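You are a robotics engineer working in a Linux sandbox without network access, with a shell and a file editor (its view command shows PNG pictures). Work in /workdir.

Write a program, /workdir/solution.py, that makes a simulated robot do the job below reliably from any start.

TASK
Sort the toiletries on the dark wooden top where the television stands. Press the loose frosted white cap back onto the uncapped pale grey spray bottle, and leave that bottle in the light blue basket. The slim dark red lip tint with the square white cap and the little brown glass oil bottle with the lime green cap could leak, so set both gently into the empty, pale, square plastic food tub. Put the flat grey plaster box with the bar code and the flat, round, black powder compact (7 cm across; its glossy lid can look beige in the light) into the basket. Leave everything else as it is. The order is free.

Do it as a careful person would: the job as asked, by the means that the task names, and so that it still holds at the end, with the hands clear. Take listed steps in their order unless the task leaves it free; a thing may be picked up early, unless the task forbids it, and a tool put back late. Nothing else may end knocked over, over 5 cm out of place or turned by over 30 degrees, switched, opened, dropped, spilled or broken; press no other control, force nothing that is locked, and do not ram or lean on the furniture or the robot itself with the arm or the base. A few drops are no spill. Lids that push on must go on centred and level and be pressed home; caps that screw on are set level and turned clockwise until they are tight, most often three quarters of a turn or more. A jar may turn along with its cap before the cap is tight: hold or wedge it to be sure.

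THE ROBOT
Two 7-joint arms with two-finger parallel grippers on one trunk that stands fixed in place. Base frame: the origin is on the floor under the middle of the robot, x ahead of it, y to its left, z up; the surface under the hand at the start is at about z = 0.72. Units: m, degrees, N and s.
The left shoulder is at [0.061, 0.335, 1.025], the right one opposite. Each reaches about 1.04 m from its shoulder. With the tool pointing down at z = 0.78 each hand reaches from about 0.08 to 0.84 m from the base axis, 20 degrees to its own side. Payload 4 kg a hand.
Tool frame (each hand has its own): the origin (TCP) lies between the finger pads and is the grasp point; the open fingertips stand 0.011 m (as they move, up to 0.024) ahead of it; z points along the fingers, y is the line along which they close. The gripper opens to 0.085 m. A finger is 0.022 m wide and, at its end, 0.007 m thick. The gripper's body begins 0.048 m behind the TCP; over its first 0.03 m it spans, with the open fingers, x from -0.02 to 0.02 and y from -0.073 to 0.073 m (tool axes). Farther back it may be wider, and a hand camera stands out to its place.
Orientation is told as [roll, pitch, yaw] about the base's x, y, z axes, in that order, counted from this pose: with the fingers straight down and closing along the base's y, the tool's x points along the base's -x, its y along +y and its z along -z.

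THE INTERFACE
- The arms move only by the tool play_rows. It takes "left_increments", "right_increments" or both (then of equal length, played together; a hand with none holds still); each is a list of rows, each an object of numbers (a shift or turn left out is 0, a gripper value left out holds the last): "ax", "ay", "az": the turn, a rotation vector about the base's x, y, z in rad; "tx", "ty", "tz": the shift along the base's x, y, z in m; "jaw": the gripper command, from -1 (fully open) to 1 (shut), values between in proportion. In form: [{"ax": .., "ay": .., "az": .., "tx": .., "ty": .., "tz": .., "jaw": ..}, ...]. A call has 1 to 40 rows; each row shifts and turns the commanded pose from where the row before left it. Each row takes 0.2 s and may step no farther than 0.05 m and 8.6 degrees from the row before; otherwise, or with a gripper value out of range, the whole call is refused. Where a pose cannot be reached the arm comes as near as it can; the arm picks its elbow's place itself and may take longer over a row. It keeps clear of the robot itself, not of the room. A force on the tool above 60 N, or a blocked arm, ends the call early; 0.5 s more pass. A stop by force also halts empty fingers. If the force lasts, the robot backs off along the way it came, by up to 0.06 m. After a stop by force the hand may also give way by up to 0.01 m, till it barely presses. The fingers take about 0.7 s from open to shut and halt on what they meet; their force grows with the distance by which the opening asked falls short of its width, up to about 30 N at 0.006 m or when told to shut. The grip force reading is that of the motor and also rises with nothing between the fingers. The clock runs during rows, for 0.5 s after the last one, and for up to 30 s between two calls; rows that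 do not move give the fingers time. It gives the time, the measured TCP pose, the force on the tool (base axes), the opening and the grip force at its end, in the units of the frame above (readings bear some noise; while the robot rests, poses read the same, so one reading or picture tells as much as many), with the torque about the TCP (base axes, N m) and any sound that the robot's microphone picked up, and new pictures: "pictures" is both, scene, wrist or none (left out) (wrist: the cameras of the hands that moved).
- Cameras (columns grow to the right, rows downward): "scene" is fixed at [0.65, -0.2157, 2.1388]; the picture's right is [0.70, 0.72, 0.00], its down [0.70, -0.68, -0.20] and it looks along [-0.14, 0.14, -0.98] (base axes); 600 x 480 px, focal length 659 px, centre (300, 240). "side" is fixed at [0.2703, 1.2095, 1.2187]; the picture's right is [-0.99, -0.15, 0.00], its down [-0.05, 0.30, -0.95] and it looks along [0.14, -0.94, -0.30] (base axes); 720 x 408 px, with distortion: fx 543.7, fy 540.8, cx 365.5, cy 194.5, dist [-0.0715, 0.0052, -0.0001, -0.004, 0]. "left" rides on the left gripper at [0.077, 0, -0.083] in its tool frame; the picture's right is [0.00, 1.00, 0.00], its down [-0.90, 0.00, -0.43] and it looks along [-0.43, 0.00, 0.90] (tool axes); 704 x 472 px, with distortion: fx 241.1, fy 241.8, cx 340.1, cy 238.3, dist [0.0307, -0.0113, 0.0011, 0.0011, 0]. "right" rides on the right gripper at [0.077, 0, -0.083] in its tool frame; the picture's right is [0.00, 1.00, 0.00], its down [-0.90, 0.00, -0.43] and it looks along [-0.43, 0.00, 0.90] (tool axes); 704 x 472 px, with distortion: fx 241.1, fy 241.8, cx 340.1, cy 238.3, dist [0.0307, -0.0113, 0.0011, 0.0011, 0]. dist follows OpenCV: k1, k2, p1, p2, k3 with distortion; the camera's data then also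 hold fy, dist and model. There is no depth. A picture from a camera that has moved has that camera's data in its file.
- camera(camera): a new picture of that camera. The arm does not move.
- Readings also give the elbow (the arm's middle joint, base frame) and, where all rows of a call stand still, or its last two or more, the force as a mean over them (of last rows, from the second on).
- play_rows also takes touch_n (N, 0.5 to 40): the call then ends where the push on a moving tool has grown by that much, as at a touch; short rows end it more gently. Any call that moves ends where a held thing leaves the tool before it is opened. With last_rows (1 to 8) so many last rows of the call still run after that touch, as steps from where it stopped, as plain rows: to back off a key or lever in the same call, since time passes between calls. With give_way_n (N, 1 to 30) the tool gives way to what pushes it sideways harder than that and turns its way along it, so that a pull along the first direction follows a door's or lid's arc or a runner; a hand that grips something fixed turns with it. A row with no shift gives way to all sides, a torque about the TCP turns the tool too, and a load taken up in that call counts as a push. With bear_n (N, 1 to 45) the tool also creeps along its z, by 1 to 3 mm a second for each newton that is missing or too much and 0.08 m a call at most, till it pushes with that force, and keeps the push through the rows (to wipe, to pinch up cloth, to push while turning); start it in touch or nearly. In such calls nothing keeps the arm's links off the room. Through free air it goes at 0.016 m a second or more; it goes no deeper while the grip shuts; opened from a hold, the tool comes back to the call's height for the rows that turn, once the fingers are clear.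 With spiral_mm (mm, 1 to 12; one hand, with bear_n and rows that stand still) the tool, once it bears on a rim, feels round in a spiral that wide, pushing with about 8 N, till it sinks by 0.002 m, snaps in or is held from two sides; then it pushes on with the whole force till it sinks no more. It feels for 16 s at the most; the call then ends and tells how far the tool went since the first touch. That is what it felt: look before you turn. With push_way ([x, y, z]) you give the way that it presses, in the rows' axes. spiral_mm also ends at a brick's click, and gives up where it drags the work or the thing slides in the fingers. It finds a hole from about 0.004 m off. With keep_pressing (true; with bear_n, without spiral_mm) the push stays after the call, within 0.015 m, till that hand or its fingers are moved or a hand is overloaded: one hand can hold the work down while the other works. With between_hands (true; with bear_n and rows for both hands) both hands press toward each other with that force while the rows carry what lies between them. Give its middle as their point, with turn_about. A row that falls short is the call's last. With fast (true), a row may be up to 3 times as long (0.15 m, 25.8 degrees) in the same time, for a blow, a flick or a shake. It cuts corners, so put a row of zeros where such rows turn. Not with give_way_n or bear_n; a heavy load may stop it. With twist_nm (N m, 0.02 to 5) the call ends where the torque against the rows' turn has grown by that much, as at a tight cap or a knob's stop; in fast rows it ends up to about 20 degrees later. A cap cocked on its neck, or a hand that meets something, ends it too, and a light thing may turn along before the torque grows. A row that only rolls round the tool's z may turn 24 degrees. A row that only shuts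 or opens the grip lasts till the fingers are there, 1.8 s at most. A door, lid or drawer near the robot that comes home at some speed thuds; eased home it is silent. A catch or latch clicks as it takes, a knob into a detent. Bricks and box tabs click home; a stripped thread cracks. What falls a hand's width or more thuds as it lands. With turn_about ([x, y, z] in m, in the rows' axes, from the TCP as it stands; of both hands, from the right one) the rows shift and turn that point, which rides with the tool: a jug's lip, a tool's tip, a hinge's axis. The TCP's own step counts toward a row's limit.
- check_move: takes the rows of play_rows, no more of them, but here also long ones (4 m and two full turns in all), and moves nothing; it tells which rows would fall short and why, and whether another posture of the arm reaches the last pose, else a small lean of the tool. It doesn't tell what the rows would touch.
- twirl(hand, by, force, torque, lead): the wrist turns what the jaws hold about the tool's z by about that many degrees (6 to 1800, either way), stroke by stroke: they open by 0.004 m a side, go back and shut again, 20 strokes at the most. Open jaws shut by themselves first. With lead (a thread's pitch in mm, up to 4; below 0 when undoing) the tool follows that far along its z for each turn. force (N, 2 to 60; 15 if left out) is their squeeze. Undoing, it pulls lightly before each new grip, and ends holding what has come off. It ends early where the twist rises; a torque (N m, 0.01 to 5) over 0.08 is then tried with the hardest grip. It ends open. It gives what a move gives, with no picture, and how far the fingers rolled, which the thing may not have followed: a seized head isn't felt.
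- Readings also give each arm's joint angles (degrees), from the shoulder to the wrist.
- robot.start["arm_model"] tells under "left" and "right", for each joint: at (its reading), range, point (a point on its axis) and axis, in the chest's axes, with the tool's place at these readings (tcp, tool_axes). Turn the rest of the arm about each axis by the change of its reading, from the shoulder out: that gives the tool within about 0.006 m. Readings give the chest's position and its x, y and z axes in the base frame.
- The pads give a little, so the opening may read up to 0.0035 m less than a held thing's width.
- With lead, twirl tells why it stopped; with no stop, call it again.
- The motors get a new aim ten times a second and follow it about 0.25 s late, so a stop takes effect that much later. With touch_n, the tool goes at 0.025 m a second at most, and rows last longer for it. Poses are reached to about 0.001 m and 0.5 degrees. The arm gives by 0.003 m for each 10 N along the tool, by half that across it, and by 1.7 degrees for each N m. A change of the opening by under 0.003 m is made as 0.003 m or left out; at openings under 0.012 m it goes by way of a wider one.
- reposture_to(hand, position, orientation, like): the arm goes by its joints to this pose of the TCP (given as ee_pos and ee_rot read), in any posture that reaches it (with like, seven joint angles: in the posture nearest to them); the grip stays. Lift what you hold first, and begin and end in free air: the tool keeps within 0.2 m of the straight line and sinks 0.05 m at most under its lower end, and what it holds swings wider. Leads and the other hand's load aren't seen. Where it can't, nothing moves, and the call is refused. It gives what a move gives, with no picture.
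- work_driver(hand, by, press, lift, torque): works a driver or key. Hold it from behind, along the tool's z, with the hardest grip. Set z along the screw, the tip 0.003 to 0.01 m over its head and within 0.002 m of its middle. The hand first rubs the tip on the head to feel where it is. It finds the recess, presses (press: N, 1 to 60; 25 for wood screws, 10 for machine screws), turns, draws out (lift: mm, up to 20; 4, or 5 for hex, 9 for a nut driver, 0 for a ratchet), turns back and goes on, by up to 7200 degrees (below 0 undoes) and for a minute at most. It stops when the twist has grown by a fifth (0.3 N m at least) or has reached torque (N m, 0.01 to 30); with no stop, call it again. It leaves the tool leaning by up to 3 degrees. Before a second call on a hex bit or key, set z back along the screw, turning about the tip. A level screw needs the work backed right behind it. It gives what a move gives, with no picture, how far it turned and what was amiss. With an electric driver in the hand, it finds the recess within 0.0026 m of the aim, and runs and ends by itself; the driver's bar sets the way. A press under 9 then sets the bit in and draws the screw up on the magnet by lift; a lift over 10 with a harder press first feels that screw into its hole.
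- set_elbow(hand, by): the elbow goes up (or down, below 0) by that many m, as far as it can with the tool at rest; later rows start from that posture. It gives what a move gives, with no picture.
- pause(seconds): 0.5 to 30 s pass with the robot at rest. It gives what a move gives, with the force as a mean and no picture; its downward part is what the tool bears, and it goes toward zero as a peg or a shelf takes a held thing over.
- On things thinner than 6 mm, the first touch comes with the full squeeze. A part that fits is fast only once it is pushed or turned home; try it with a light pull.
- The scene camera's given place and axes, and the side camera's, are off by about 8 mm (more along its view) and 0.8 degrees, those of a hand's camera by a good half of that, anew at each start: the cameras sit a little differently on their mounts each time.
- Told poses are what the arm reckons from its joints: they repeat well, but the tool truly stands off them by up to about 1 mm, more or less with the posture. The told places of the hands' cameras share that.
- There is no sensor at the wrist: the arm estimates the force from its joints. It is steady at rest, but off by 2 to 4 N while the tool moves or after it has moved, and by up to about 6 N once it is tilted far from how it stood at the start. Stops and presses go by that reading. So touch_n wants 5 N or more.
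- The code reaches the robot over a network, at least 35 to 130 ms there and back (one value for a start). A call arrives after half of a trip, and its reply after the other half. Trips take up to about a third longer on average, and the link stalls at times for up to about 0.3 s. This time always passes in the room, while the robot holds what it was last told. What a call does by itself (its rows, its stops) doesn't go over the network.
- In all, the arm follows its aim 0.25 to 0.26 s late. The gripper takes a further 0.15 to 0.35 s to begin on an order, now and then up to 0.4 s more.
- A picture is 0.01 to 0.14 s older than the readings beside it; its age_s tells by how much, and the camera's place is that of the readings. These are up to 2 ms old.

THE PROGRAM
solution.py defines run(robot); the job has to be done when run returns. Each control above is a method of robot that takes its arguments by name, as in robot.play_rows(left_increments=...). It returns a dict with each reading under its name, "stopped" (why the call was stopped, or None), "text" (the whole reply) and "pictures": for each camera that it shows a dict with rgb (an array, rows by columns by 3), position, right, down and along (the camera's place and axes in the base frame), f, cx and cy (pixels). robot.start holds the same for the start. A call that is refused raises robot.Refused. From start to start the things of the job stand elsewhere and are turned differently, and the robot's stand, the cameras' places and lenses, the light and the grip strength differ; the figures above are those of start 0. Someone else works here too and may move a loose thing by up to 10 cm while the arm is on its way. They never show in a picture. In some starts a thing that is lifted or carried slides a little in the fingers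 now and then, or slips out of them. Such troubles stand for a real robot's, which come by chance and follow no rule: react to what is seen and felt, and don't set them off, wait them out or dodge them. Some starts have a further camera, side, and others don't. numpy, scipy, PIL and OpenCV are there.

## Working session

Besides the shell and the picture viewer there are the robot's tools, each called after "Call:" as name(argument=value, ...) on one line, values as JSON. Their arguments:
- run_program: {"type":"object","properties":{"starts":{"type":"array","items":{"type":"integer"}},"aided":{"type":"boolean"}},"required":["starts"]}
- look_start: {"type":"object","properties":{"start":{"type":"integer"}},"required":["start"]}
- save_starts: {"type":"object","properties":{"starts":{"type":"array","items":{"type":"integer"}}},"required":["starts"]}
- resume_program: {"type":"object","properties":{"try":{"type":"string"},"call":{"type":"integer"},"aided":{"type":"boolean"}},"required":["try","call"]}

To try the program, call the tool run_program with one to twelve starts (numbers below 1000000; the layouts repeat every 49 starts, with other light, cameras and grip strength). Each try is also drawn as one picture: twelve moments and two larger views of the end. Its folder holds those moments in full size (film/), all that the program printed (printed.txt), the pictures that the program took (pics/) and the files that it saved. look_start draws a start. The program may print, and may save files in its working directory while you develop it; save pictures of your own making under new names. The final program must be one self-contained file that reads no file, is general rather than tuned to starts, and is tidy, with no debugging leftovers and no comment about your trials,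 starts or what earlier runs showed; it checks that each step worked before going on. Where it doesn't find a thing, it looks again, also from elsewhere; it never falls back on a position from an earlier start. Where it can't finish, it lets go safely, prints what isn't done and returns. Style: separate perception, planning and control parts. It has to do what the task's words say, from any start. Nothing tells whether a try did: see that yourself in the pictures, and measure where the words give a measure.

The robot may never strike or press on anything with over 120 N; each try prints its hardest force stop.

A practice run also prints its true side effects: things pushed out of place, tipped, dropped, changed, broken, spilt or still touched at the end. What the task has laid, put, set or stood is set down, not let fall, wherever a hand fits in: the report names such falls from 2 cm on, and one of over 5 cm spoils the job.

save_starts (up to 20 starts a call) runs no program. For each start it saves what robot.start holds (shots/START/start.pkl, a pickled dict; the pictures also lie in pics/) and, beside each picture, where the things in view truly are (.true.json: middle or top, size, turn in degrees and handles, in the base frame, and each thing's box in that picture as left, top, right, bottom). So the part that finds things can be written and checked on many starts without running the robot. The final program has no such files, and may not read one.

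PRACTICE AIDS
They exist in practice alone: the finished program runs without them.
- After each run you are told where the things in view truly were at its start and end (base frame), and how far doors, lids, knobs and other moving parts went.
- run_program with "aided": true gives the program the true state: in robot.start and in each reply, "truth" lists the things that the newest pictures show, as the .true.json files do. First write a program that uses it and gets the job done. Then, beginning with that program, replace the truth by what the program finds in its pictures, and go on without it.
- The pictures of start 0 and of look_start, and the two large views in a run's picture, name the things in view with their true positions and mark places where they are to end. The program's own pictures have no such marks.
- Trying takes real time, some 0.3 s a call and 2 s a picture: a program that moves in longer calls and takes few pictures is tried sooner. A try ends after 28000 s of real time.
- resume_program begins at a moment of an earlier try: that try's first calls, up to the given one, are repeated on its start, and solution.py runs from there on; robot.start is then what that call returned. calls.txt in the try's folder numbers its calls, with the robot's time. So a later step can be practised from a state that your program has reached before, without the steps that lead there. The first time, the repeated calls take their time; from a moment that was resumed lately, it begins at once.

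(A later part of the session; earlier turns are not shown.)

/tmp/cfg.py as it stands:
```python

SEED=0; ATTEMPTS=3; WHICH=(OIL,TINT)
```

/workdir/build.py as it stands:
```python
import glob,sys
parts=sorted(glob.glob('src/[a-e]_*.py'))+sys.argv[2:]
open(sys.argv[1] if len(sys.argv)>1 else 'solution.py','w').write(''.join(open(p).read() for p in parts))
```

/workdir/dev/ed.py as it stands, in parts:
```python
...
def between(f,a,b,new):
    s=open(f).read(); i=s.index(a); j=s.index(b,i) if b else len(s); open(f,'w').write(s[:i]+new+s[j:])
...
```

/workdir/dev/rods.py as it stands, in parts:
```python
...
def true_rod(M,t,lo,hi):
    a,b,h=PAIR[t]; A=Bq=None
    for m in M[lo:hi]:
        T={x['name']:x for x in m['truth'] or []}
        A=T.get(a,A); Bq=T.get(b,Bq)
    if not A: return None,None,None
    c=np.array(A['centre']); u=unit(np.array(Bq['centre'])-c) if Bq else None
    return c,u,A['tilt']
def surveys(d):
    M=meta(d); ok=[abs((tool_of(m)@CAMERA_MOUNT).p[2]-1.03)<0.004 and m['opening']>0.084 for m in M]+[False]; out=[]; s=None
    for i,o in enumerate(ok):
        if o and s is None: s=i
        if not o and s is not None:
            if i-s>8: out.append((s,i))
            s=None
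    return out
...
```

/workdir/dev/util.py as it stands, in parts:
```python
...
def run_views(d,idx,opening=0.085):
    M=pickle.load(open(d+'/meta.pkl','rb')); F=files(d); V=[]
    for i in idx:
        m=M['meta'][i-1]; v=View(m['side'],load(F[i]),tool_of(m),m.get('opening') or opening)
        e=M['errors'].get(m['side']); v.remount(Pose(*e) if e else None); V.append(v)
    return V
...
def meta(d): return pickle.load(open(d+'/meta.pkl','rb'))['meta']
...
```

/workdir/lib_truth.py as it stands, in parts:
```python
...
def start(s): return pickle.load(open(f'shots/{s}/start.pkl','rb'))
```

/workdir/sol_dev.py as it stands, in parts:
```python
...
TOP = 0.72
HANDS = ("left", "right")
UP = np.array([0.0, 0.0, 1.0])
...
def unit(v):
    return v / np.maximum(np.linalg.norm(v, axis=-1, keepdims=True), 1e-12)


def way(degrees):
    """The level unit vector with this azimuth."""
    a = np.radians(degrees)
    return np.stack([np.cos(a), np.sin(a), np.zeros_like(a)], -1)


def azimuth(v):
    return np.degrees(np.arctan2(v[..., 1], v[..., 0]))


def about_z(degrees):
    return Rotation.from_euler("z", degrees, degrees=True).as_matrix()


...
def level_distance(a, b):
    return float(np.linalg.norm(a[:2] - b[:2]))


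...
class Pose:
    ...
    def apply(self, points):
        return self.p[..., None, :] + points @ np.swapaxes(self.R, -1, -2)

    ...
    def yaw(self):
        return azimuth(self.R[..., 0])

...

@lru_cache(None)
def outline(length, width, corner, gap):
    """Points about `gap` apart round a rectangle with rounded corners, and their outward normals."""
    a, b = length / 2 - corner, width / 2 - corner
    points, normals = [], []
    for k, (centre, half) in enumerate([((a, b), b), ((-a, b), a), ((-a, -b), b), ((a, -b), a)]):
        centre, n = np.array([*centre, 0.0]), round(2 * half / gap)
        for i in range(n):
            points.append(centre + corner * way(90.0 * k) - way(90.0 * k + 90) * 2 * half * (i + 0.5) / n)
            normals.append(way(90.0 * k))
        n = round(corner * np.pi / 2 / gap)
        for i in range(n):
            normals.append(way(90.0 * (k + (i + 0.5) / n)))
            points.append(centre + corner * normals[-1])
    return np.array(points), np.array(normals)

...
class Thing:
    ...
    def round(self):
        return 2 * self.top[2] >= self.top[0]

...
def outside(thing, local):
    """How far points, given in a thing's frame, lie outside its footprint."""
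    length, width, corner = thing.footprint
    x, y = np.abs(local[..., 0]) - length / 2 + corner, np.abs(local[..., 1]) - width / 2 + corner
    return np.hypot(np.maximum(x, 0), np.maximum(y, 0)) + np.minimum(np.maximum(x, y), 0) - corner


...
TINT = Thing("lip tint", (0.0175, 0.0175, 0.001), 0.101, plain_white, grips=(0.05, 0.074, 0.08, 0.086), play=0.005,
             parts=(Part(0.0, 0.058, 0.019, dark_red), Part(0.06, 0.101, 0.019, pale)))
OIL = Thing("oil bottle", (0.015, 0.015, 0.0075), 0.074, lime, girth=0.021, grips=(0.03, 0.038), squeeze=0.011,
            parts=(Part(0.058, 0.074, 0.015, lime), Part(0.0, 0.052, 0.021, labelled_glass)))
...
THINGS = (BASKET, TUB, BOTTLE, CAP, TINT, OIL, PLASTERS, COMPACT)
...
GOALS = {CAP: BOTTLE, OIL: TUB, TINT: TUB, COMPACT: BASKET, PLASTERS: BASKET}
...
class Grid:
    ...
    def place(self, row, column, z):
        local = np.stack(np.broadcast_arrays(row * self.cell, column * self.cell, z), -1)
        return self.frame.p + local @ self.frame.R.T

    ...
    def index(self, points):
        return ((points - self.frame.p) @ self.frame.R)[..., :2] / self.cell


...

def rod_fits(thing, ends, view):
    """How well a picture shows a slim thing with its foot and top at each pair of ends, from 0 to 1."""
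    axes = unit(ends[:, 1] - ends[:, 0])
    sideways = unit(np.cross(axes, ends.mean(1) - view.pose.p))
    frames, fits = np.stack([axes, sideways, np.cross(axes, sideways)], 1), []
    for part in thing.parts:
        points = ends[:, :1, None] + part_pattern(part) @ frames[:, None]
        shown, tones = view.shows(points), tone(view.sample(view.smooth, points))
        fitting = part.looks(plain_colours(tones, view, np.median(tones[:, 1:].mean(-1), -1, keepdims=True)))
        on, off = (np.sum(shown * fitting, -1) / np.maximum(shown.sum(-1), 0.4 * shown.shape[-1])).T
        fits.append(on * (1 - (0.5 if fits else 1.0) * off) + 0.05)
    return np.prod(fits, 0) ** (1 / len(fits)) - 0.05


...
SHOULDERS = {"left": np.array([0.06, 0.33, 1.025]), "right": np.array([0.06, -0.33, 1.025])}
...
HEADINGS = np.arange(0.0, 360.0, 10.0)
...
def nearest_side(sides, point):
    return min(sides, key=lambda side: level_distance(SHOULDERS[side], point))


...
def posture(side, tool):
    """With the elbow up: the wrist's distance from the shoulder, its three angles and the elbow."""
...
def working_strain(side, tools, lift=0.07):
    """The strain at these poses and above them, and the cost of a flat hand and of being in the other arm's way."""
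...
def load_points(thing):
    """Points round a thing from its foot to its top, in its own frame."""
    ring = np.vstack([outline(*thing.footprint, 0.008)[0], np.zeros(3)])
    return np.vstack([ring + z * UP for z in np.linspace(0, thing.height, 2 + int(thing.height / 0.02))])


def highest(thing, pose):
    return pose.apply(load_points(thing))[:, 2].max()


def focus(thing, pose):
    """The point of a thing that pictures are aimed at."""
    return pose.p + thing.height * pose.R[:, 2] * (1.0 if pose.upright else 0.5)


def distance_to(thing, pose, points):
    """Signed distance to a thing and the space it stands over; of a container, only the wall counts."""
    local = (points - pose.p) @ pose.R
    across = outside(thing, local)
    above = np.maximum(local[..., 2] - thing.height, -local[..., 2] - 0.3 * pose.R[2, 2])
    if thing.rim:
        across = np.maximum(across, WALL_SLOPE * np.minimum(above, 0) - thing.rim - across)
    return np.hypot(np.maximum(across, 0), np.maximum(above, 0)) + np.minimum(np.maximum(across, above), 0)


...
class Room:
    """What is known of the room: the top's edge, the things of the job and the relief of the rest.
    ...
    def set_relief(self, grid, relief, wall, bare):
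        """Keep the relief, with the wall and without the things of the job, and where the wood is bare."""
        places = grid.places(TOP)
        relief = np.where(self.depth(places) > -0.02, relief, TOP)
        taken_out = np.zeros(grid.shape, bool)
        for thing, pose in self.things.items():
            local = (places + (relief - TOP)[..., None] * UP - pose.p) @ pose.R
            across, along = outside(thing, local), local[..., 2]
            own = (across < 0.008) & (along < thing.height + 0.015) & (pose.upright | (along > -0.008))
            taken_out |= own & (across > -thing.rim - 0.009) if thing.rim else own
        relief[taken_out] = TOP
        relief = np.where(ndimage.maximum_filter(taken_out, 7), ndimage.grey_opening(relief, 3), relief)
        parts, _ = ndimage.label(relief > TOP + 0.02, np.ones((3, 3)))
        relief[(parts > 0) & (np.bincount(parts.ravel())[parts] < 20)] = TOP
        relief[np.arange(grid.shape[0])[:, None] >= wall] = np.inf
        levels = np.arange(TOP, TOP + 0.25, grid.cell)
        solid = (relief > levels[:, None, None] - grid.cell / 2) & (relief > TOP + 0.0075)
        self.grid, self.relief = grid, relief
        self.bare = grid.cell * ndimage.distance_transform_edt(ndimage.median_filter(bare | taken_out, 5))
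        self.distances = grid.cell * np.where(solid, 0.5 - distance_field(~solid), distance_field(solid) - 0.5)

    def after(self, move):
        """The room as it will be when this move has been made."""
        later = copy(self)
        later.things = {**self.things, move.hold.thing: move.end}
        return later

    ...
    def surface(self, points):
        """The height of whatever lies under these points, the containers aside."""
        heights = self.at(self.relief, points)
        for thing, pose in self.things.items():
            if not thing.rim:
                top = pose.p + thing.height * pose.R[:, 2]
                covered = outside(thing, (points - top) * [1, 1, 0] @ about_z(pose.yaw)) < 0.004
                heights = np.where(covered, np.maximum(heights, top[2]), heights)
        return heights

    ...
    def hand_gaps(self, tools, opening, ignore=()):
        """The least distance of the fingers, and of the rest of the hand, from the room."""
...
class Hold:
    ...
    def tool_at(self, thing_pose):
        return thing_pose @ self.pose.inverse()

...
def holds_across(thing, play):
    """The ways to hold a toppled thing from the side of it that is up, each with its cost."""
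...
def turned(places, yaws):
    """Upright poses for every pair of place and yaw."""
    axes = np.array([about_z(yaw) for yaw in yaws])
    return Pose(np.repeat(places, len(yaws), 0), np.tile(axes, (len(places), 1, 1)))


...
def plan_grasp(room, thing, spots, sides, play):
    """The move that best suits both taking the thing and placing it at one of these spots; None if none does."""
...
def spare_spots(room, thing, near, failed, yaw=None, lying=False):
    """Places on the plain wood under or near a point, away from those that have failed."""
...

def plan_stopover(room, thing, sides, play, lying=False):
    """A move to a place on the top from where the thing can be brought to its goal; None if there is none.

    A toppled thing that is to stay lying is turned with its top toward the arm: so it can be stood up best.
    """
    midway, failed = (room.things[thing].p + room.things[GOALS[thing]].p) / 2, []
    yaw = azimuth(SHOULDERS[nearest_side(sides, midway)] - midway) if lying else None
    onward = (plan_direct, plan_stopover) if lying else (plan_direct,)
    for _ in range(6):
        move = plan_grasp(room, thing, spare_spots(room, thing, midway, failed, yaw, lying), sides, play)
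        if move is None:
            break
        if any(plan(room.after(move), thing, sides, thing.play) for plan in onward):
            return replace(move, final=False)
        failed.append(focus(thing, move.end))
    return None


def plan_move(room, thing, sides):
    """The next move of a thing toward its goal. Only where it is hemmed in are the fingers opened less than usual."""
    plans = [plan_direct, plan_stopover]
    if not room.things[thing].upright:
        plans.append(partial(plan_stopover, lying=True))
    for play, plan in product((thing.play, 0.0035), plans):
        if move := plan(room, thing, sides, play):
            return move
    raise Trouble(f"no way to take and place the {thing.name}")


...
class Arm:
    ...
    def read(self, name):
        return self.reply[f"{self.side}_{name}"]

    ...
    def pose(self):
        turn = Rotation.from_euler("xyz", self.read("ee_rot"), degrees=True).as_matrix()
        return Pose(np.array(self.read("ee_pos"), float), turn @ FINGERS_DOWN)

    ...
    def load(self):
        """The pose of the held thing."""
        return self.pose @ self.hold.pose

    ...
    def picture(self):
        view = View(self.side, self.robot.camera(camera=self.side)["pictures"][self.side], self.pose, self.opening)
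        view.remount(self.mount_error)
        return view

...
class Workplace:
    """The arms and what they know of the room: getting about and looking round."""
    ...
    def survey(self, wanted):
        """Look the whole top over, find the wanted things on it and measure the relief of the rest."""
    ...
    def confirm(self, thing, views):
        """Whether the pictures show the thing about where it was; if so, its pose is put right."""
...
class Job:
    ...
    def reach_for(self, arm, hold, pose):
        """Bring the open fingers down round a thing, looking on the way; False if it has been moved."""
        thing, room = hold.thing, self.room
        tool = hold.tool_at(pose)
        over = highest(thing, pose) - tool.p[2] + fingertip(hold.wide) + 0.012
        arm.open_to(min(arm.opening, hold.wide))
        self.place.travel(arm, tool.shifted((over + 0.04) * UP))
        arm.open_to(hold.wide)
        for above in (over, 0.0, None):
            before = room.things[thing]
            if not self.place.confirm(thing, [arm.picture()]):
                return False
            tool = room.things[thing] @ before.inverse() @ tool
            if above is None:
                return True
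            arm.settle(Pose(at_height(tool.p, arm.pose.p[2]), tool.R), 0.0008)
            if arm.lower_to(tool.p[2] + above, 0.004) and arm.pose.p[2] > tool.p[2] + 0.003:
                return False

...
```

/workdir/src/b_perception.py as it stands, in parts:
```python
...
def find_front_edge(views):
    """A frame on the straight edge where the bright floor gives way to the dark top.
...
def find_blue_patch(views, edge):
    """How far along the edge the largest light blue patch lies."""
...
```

View /tmp/oil.png

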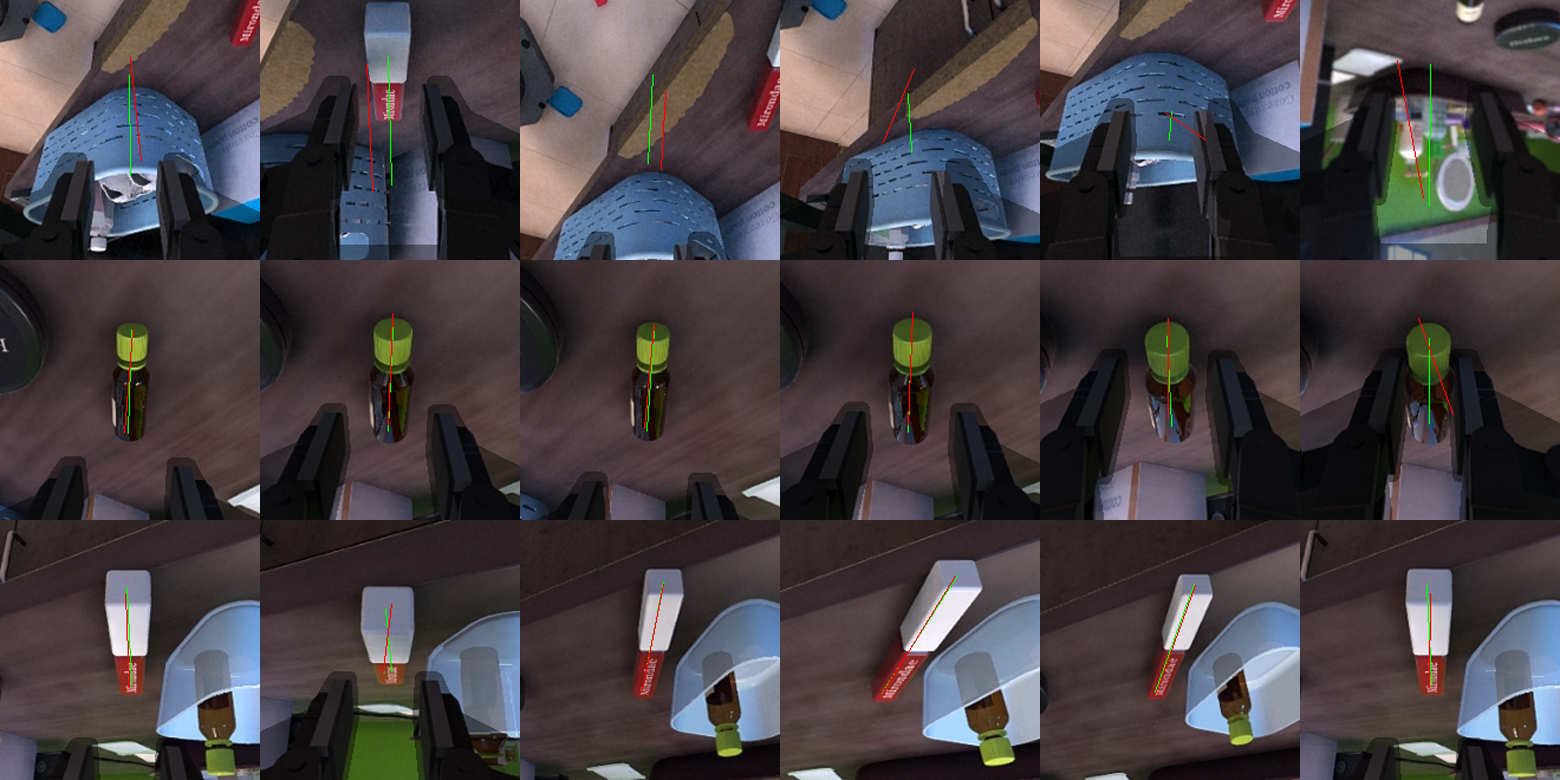

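```bash
cd /workdir && cat dev/pic.py | head -12; ls runs/043_start10/pics | grep png | sed -n '1,8p;$p' | tr '\n' ' '; cat > /tmp/e1.py <<'EOF'
from dev.ed import *
between(B,"@lru_cache(None)\ndef part_pattern","def rod_fits",'''@lru_cache(None)
def part_pattern(part, facing):
    """Points (along, sideways, toward the camera) that should show a part's colour, and points that should not.

    The end of the thing that lies at `facing` shows its face to the camera.
    """
    radius, along = part.width / 2, np.linspace(part.low + 0.002, part.high - 0.002, 6)
    on = [(a, *(radius * way(angle))[[1, 0]]) for a in along for angle in (-50.0, 0.0, 50.0)]
    beside = [(a, s * (radius + 0.003), 0.0) for a in along for s in (-1, 1)]
    beyond = [(end + past, s * radius / 2, -radius if end == facing else radius)
              for end, past in ((part.low, -0.004), (part.high, 0.004)) for s in (-1, 0, 1)]
    return np.array(on + beside + beyond).reshape(2, -1, 3)


''')
sub(B,'''    axes = unit(ends[:, 1] - ends[:, 0])
    sideways = unit(np.cross(axes, ends.mean(1) - view.pose.p))
''','''    axes, rays = unit(ends[:, 1] - ends[:, 0]), ends.mean(1) - view.pose.p
    sideways, from_top = unit(np.cross(axes, rays)), np.sum(axes * rays, 1) < 0
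''')
sub(B,'''        points = ends[:, :1, None] + part_pattern(part) @ frames[:, None]
''','''        patterns = np.array([part_pattern(part, 0.0), part_pattern(part, thing.height)])
        points = ends[:, :1, None] + patterns[from_top.astype(int)] @ frames[:, None]
''')
sub(J,'''        """Bring the open fingers down round a thing, looking on the way; False if it has been moved."""''',
'''        """Bring the open fingers down round a thing, looking on the way; False if it has been moved.

        Of a toppled thing, too little shows once the fingers are close.
        """''')
sub(J,'''            if not self.place.confirm(thing, [arm.picture()]):
                return False
            tool = room''','''            if (pose.upright or above == over) and not self.place.confirm(thing, [arm.picture()]):
                return False
            tool = room''')
sub(J,'''                self.place.confirm(thing, [arm.picture()])
                arm.hold''','''                if move.start.upright:
                    self.place.confirm(thing, [arm.picture()])
                arm.hold''')
EOF
python -c "exec(open('/tmp/e1.py').read())"; python build.py sol_dev.py
```

```text
import sys,glob
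from dev.mont import mont
def files(d): return [None]+sorted(f for f in glob.glob(d+'/pics/*.png') if '/000_' not in f and f.endswith(('left.png','right.png','scene.png')))
if __name__=='__main__':
    F=files(sys.argv[1]); mont([F[int(n)] for n in sys.argv[2:]],'pics/m.png',2 if len(sys.argv)<9 else 3,s=1.0 if len(sys.argv)<9 else 0.7)
000_left.png 000_right.png 000_scene.png 000_side.png 009_left.png 012_left.png 015_left.png 019_left.png 998_right.png 
```

```bash
cd /workdir && sed -i "s#and f.endswith(('left.png','right.png','scene.png')))#and f.endswith(('left.png','right.png','scene.png')))#; s#return \[None\]+sorted(f for f in#return [None]+sorted(key=lambda f:int(f.split('/')[-1].split('_')[0]),*[[f for f in#; s#'scene.png')))\$#'scene.png'))]])#" dev/pic.py && sed -n 3p dev/pic.py && python -m dev.rodpics
cat > dev/why.py <<'EOF'
from dev.rodpics import *
d=sys.argv[1]; t=eval(sys.argv[2]); k=int(sys.argv[3]); M=meta(d); lo,hi=surveys(d)[k]
V=run_views(d,range(lo+1,hi+1))
w=Workplace.__new__(Workplace); w.room=Room(find_front_edge(V)); w.middle=find_blue_patch(V,w.room.edge); w.surveys=0; w.hunches={}
w.handled={x:true_rod(M,x,0,hi)[0] for x in (OIL,TINT)}; w.take_pictures=lambda span:V; w.look_closer=lambda t:False; w.survey(THINGS); room=w.room
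pose=room.things[t]; print(pose.p,pose.R[:,2])
import pickle; pickle.dump((room.edge,{k.name:v for k,v in room.things.items()},room.grid,room.relief,room.distances,room.bare),open('/tmp/room_%s_%s.pkl'%(d.split('start')[1],k),'wb'))
poses=pose@turned(np.zeros((1,3)),HEADINGS if t.round else np.arange(0,360,t.symmetry))
for side in HANDS:
  for hold,c in holds_across(t,0.0035):
    if c>0: continue
    tools=hold.tool_at(poses); i=np.argmax(-poses.R[:,2,0]); T=tools[i:i+1]
    f,b=room.hand_gaps(T,hold.wide,(t,))
    print(side,'h%d l%d'%(T.yaw[0],np.degrees(np.arcsin(T.R[0,2,0]))),'strain %.1f'%working_strain(side,T)[0],np.round([x[0] for x in posture(side,T)[:4]],2),'gaps %.3f %.3f'%(f[0],b[0])) if side=='left' else 0
v=min(V,key=lambda v:level_distance(v.pose.p,pose.p)); Image.fromarray(v.rgb).save('/tmp/why_%s_%s.png'%(d.split('start')[1],k))
EOF
python -m dev.why runs/043_start20 TINT 2 | head -40
```

```text
def files(d): return [None]+sorted(key=lambda f:int(f.split('/')[-1].split('_')[0]),*[[f for f in glob.glob(d+'/pics/*.png') if '/000_' not in f and f.endswith(('left.png','right.png','scene.png'))]])
40 0.94 [ 0.1 -1.2 -3.7] | 42 0.88 [ 0.1 -1.2 -3.8] | 47 0.75 [ 0.  -1.4 -0.7] | 52 0.67 [-0.2 -0.3  6.4] | 58 0.58 [ 0.2 -0.6 -7.3] | 89 0.88 [ 0.   0.4 -0.8] | 
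38 0.85 [-0.2 -0.5  5.8] | 39 0.75 [-0.   0.1  0.5] | 43 0.81 [-0.2  0.6  6.1] | 48 0.75 [-0.   0.2  0.6] | 54 0.58 [-0.  -0.   0.4] | 55 0.72 [-0.  -6.1  2.6] | 
87 0.65 [-0.   1.3  4. ] | 88 0.08 [-0.  -2.4  3.3] | 89 0.80 [-0.  -0.2  0.2] | 90 0.80 [-0.   0.3  0.7] | 91 0.81 [-0.  -0.3  0.2] | 92 0.64 [-0.   0.2  4. ] | 
[0.8468795  0.1755106  0.72863647] [ 0.7406857  -0.67185169  0.        ]
left h-42 l-60 strain inf [  1.11  28.87 137.8   33.64] gaps -0.006 -1.000
left h-42 l-52 strain inf [  1.09  24.41 132.79  31.27] gaps -0.006 -1.000
left h-42 l-45 strain inf [  1.06  20.47 127.57  29.58] gaps -0.006 -0.126
left h-42 l-37 strain inf [  1.03  16.86 122.15  28.44] gaps -0.006 -0.107
left h-42 l-30 strain inf [  0.99  13.47 116.54  27.77] gaps -0.006 -0.069
left h-42 l-22 strain inf [  0.96  10.19 110.73  27.52] gaps -0.006 -0.032
left h-42 l-14 strain inf [  0.92   6.91 104.72  27.69] gaps -0.006 -0.032
left h-42 l-7 strain inf [ 0.88  3.55 98.49 28.29] gaps -0.006 -0.025
left h-42 l0 strain inf [ 0.85  0.   92.06 29.35] gaps -0.006 -0.013
left h-42 l7 strain inf [ 0.81 -3.85 85.62 30.94] gaps -0.006 -0.001
left h-42 l15 strain inf [ 0.77 -8.14 79.   33.17] gaps -0.006 0.014
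left h-42 l22 strain inf [  0.74 -13.06  72.25  36.19] gaps -0.005 0.012
left h-42 l29 strain 0.7 [  0.7  -23.51  47.48  48.57] gaps -0.005 0.008
left h-42 l37 strain 0.5 [  0.68 -39.55  35.89  65.41] gaps -0.005 -0.014
left h-42 l45 strain 1.1 [  0.65 -62.73  30.47  89.44] gaps -0.004 -0.036
left h137 l60 strain inf [   1.11   28.87  137.8  -146.36] gaps -0.006 -0.126
left h137 l52 strain inf [   1.09   24.41  132.79 -148.73] gaps -0.006 -0.126
left h137 l45 strain inf [   1.06   20.47  127.57 -150.42] gaps -0.006 -0.126
left h137 l37 strain inf [   1.03   16.86  122.15 -151.56] gaps -0.006 -0.107
left h137 l30 strain inf [   0.99   13.47  116.54 -152.23] gaps -0.006 -0.069
left h137 l22 strain inf [   0.96   10.19  110.73 -152.48] gaps -0.006 -0.032
left h137 l14 strain inf [   0.92    6.91  104.72 -152.31] gaps -0.006 -0.032
left h137 l7 strain inf [   0.88    3.55   98.49 -151.71] gaps -0.006 -0.002
left h137 l0 strain inf [   0.85   -0.     92.06 -150.65] gaps -0.006 0.010
left h137 l-7 strain inf [   0.81   -3.85   85.62 -149.06] gaps -0.006 0.001
left h137 l-15 strain inf [   0.77   -8.14   79.   -146.83] gaps -0.006 -0.012
left h137 l-22 strain inf [   0.74  -13.06   72.25 -143.81] gaps -0.005 -0.022
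left h137 l-29 strain 1.6 [   0.7   -23.51   47.48 -131.43] gaps -0.005 -0.030
left h137 l-37 strain 0.9 [   0.68  -39.55   35.89 -114.59] gaps -0.005 -0.033
left h137 l-45 strain 1.1 [  0.65 -62.73  30.47 -90.56] gaps -0.004 -0.036
```

```bash
cd /workdir && python -m dev.why runs/043_start15 OIL 1 | awk '$5!="inf"' ; python -m dev.why runs/043_start15 TINT 4 | awk '$5!="inf"'; python -c "
from PIL import Image; import numpy as np
Image.fromarray(np.hstack([np.array(Image.open(f)) for f in ('/tmp/why_20_2.png','/tmp/why_15_4.png')])).save('/tmp/oil.png')"
```

```text
[0.82314602 0.16668737 0.73038741] [ 0.32708032 -0.94499654  0.        ]
left h-70 l29 strain 1.0 [  0.72 -30.38  66.62  78.29] gaps -0.007 0.007
left h-70 l37 strain 0.9 [  0.71 -40.66  62.    88.4 ] gaps -0.007 0.012
left h-70 l45 strain 1.0 [  0.7  -51.    60.72  98.37] gaps -0.007 -0.009
left h109 l-29 strain 1.2 [   0.72  -30.38   66.62 -101.71] gaps -0.007 -0.013
left h109 l-37 strain 0.9 [  0.71 -40.66  62.   -91.6 ] gaps -0.007 -0.035
left h109 l-45 strain 0.9 [  0.7  -51.    60.72 -81.63] gaps -0.007 -0.030Traceback (most recent call last):
  File "<frozen runpy>", line 203, in _run_module_as_main
  File "<frozen runpy>", line 88, in _run_code
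  File "/workdir/dev/why.py", line 2, in <module>
    d=sys.argv[1]; t=eval(sys.argv[2]); k=int(sys.argv[3]); M=meta(d); lo,hi=surveys(d)[k]
                                                                             ~~~~~~~~~~^^^
IndexError: list index out of range
Traceback (most recent call last):
  File "<string>", line 3, in <module>
    Image.fromarray(np.hstack([np.array(Image.open(f)) for f in ('/tmp/why_20_2.png','/tmp/why_15_4.png')])).save('/tmp/oil.png')
                                        ~~~~~~~~~~^^^
FileNotFoundError: [Errno 2] No such file or directory: '/tmp/why_15_4.png'
```

View /tmp/oil.png

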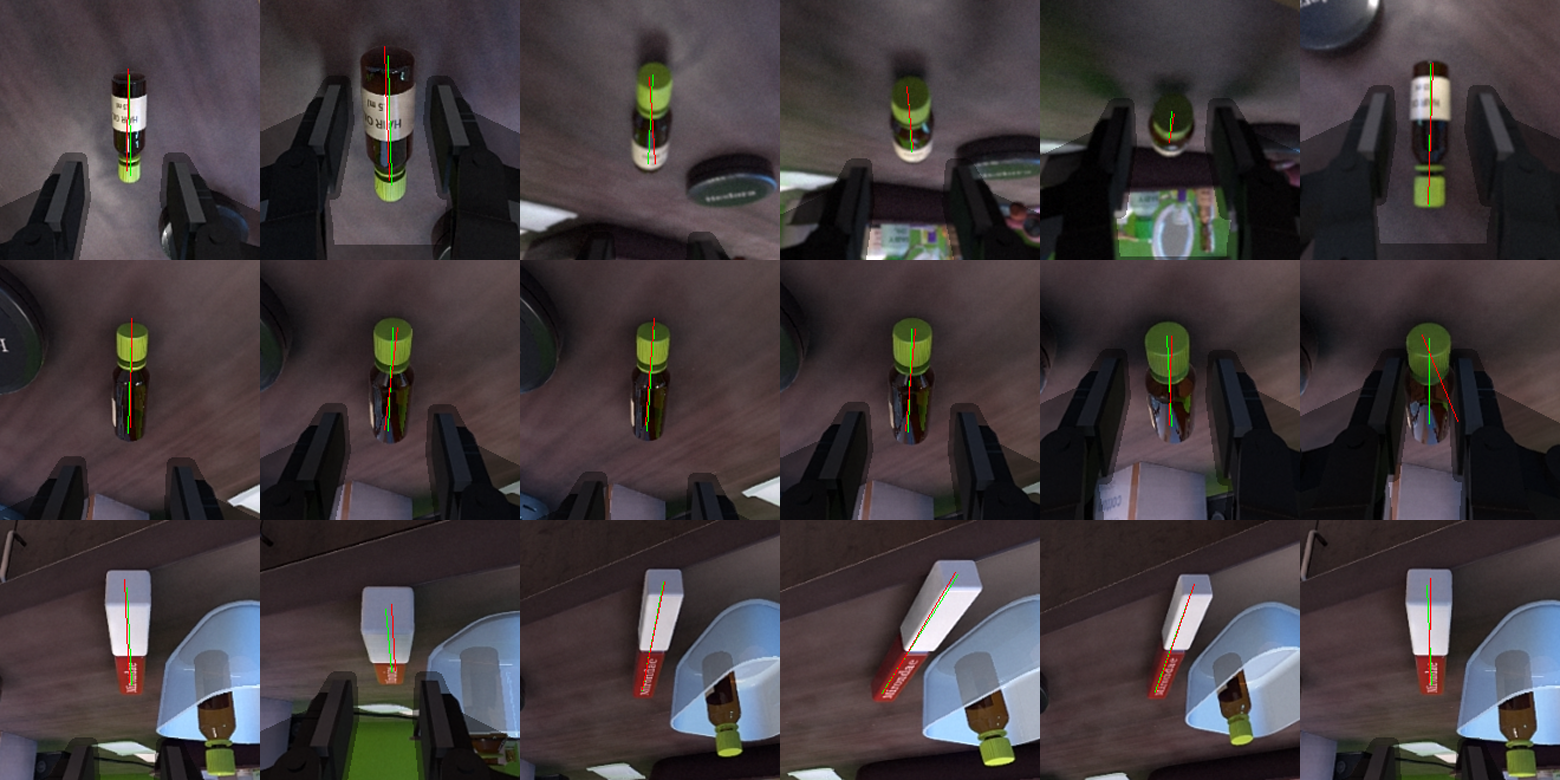

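```bash
cd /workdir && cat > /tmp/e1.py <<'EOF'
from dev.ed import *
sub(J,"Of a toppled thing, too little shows once the fingers are close.","A toppled thing shows too little of its length from there, and is left to the touch.")
sub(J,"if (pose.upright or above == over) and not self.place.confirm","if pose.upright and not self.place.confirm")
EOF
python -c "exec(open('/tmp/e1.py').read())"; python build.py sol_dev.py
cat > /tmp/v.py <<'EOF'
from dev.rodpics import *
rows=[]
for f,t in (('20_2',TINT),('15_1',OIL)):
    edge,things,grid,relief,dist,bare=pickle.load(open('/tmp/room_%s.pkl'%f,'rb'))
    P=things[t.name]; im=cv2.applyColorMap(np.uint8(np.clip((np.minimum(relief,1)-TOP)/0.06,0,1)*255),cv2.COLORMAP_VIRIDIS)[...,::-1].copy(); k=6
    im=cv2.resize(im,None,fx=k,fy=k,interpolation=cv2.INTER_NEAREST)
    for n,Q in things.items():
        T=[x for x in THINGS if x.name==n][0]
        for r,c in (grid.index(Q.apply(load_points(T)))+0.5)*k: cv2.circle(im,(int(c),int(r)),1,(255,0,0),-1)
    r,c=(grid.index(P.p)*k).astype(int); im=np.pad(im,((300,300),(300,300),(0,0)))[r+300-236:r+300+236,c+300-250:c+300+250][::-1,::-1]
    rows.append(np.hstack([im,np.array(Image.open('/tmp/why_%s.png'%f))]))
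Image.fromarray(np.vstack(rows)).save('/tmp/oil.png')
EOF
python -c "exec(open('/tmp/v.py').read())"
```

```text
(no output)
```

View /tmp/oil.png

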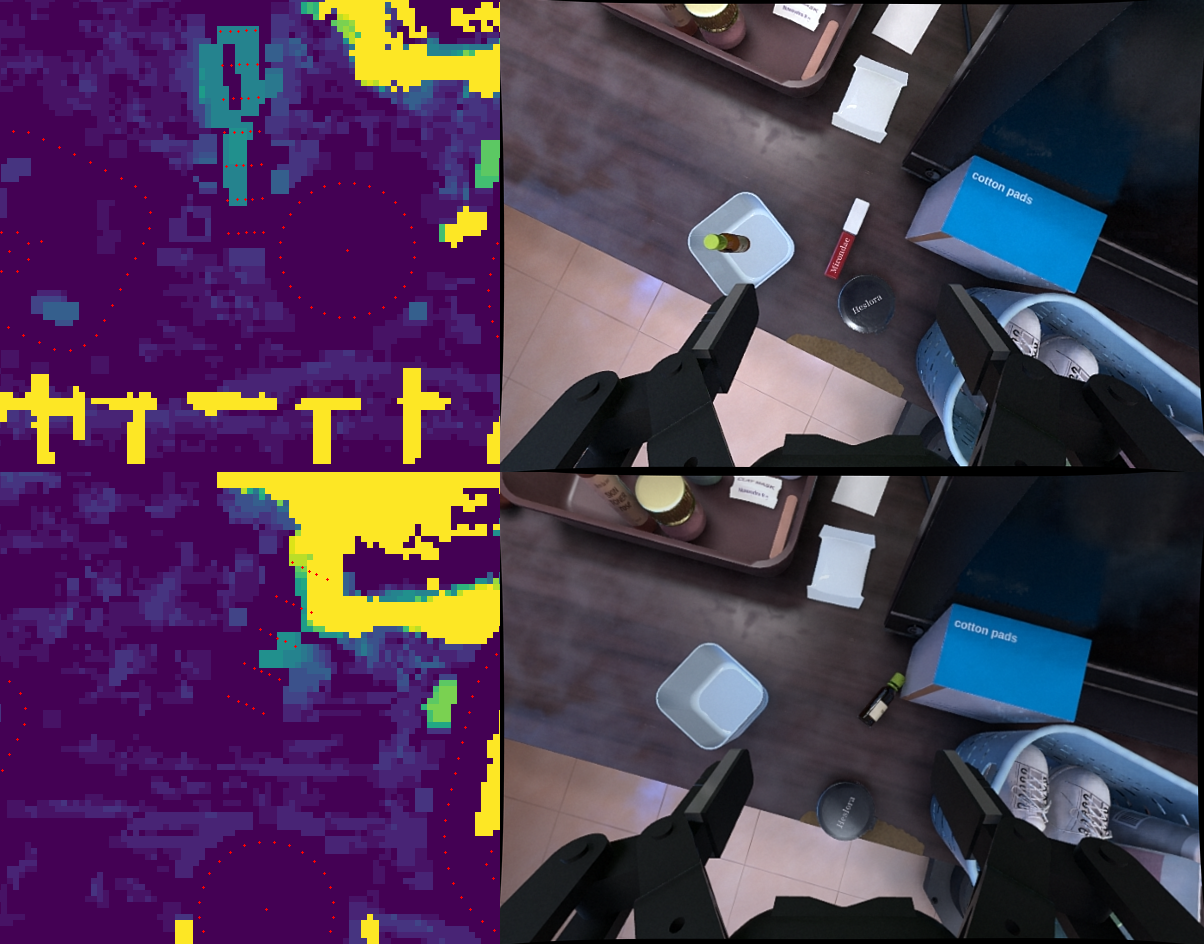

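```bash
cd /workdir && cat > /tmp/e1.py <<'EOF'
from dev.ed import *
sub(C,'''            local = (places + (relief - TOP)[..., None] * UP - pose.p) @ pose.R
            across, along = outside(thing, local), local[..., 2]
            own = (across < 0.008) & (along < thing.height + 0.015) & (pose.upright | (along > -0.008))
''','''            across = outside_from_above(thing, pose, places)
            own = (across < (0.008 if pose.upright else 0.014)) & (relief < highest(thing, pose) + 0.015)
''')
sub(C,'''                top = pose.p + thing.height * pose.R[:, 2]
                covered = outside(thing, (points - top) * [1, 1, 0] @ about_z(pose.yaw)) < 0.004
                heights = np.where(covered, np.maximum(heights, top[2]), heights)
''','''                covered = outside_from_above(thing, pose, points) < 0.004
                heights = np.where(covered, np.maximum(heights, highest(thing, pose)), heights)
''')
sub(C,'''def distance_to(thing, pose, points):''','''def outside_from_above(thing, pose, points):
    """How far points lie outside the patch that a thing covers, whether it stands or has toppled."""
    offsets, leaning = (points - pose.p) * [1, 1, 0], pose.R[:, 2] * [1, 1, 0]
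    along = np.clip(offsets @ leaning / max(leaning @ leaning, 1e-6), 0, thing.height)
    return outside(thing, (offsets - along[..., None] * leaning) @ about_z(pose.yaw))


def distance_to(thing, pose, points):''')
EOF
python -c "exec(open('/tmp/e1.py').read())"; python build.py sol_dev.py; cat >> dev/why.py <<'EOF'
try:
    m=plan_move(room,t,HANDS); print('MOVE',m.side,m.final,m.hold.play,m.end.p,m.end.R[:,2])
except Trouble as e: print(e)
EOF
python -m dev.why runs/043_start15 OIL 1 | awk '$5!="inf"' & python -m dev.why runs/043_start20 TINT 2 | awk '$5!="inf"'; wait; python -m dev.why runs/043_start15 TINT -1 | awk '$5!="inf"' & python -m dev.why runs/042_start17 OIL 1 | awk '$5!="inf"'; wait
```

```text
[0.82314602 0.16668737 0.73038741] [ 0.32708032 -0.94499654  0.        ]
left h-70 l29 strain 1.0 [  0.72 -30.38  66.62  78.29] gaps 0.009 0.009
left h-70 l37 strain 0.9 [  0.71 -40.66  62.    88.4 ] gaps 0.009 0.012
left h-70 l45 strain 1.0 [  0.7  -51.    60.72  98.37] gaps 0.010 -0.009
left h109 l-29 strain 1.2 [   0.72  -30.38   66.62 -101.71] gaps 0.009 -0.013
left h109 l-37 strain 0.9 [  0.71 -40.66  62.   -91.6 ] gaps 0.009 -0.035
left h109 l-45 strain 0.9 [  0.7  -51.    60.72 -81.63] gaps 0.010 -0.030
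no way to take and place the oil bottle
[0.8468795  0.1755106  0.72863647] [ 0.7406857  -0.67185169  0.        ]
left h-42 l29 strain 0.7 [  0.7  -23.51  47.48  48.57] gaps -0.001 0.008
left h-42 l37 strain 0.5 [  0.68 -39.55  35.89  65.41] gaps -0.001 -0.014
left h-42 l45 strain 1.1 [  0.65 -62.73  30.47  89.44] gaps -0.001 -0.036
left h137 l-29 strain 1.6 [   0.7   -23.51   47.48 -131.43] gaps -0.001 -0.030
left h137 l-37 strain 0.9 [   0.68  -39.55   35.89 -114.59] gaps -0.001 -0.033
left h137 l-45 strain 1.1 [  0.65 -62.73  30.47 -90.56] gaps -0.001 -0.036
no way to take and place the lip tint
[0.83258407 0.20209574 0.72892947] [ 0.37179012 -0.88279736  0.28712528]
left h-67 l31 strain 1.0 [  0.72 -32.31  65.9   78.78] gaps 0.005 0.011
left h-66 l39 strain 0.9 [  0.71 -42.77  61.52  89.16] gaps 0.005 -0.006
left h-66 l46 strain 1.2 [  0.7  -53.22  60.46  99.29] gaps 0.005 -0.022
left h-66 l54 strain 2.6 [  0.69 -62.89  61.85 108.31] gaps 0.004 -0.025
left h-66 l61 strain 4.3 [  0.69 -71.36  64.99 115.59] gaps 0.004 -0.027
left h112 l-31 strain 1.2 [   0.72  -32.31   65.9  -101.22] gaps 0.005 -0.022
left h113 l-39 strain 0.9 [  0.71 -42.77  61.52 -90.84] gaps 0.005 -0.028
left h113 l-46 strain 1.0 [  0.7  -53.22  60.46 -80.71] gaps 0.005 -0.033
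left h113 l-54 strain 2.4 [  0.69 -62.89  61.85 -71.69] gaps 0.004 -1.000
left h113 l-61 strain 3.9 [  0.69 -71.36  64.99 -64.41] gaps 0.004 -1.000
MOVE left False 0.008 [0.87076119 0.12291143 0.7305    ] [-8.66025404e-01  5.00000000e-01 -6.12323400e-17]
[0.74400354 0.17709643 0.72736083] [ 0.29457822 -0.94521739  0.14066893]
left h-72 l8 strain 0.8 [ 0.7  -7.56 69.58 62.3 ] gaps -0.007 -0.023
left h-72 l15 strain 0.4 [  0.68 -16.    60.87  70.08] gaps -0.006 -0.011
left h-72 l23 strain 0.1 [  0.67 -26.06  54.99  80.04] gaps -0.007 -0.004
left h-72 l30 strain 0.2 [  0.65 -37.35  51.84  91.59] gaps -0.005 -0.004
left h-72 l38 strain 0.4 [  0.64 -48.89  51.38 103.59] gaps -0.005 -0.009
left h-72 l45 strain 0.9 [  0.63 -59.52  53.33 114.74] gaps -0.004 -0.011
left h-72 l53 strain 2.5 [  0.63 -68.5   57.16 124.14] gaps -0.003 -0.022
left h107 l-8 strain 1.3 [   0.7    -7.56   69.58 -117.7 ] gaps -0.007 -0.003
left h107 l-15 strain 0.7 [   0.68  -16.     60.87 -109.92] gaps -0.006 -0.006
left h107 l-23 strain 0.3 [  0.67 -26.06  54.99 -99.96] gaps -0.007 -0.018
left h107 l-30 strain 0.2 [  0.65 -37.35  51.84 -88.41] gaps -0.005 -0.031
left h107 l-38 strain 0.3 [  0.64 -48.89  51.38 -76.41] gaps -0.005 -0.031
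left h107 l-45 strain 0.5 [  0.63 -59.52  53.33 -65.26] gaps -0.004 -0.028
left h107 l-53 strain 1.9 [  0.63 -68.5   57.16 -55.86] gaps -0.003 -1.000
no way to take and place the lip tint
```

```bash
cd /workdir && cat > /tmp/e1.py <<'EOF'
from dev.ed import *
sub(C,"(0.008 if pose.upright else 0.014)","(0.008 if pose.upright else 0.02)")
between(C,"def plan_stopover(","def plan_move(",'''def plan_stopover(room, thing, sides, play, lying=False):
    """A move to a place on the top from where the thing can be brought to its goal; None if there is none.

    A toppled thing that is to stay lying is turned with its top toward the arm: so it can be stood up best.
    """
    midway, failed = (room.things[thing].p + room.things[GOALS[thing]].p) / 2, []
    yaw = azimuth(SHOULDERS[nearest_side(sides, midway)] - midway) if lying else None
    onward = (plan_direct, plan_stopover) if lying else (plan_direct,)
    for _ in range(6):
        move = plan_grasp(room, thing, spare_spots(room, thing, midway, failed, yaw, lying), sides, play)
        if move is None:
            break
        turns_well = lying and (move.end.R[:, 2] - move.start.R[:, 2]) @ way(yaw) > 0.5
        if turns_well or any(plan(room.after(move), thing, sides, thing.play) for plan in onward):
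            return replace(move, final=False)
        failed.append(focus(thing, move.end))
    return None


''')
EOF
python -c "exec(open('/tmp/e1.py').read())"; python build.py sol_dev.py; python -m dev.why runs/043_start15 OIL 1 | tail -1 & python -m dev.why runs/043_start20 TINT 2 | tail -1; wait; python -m dev.why runs/043_start15 TINT -1 | tail -1
printf "\nSEED=1; ATTEMPTS=3; WHICH=(TINT,)\n" > /tmp/cfg.py; python build.py solution.py dev/debug.py dev/exp_topple.py /tmp/cfg.py
```

```text
no way to take and place the oil bottle
no way to take and place the lip tint
no way to take and place the lip tint
```

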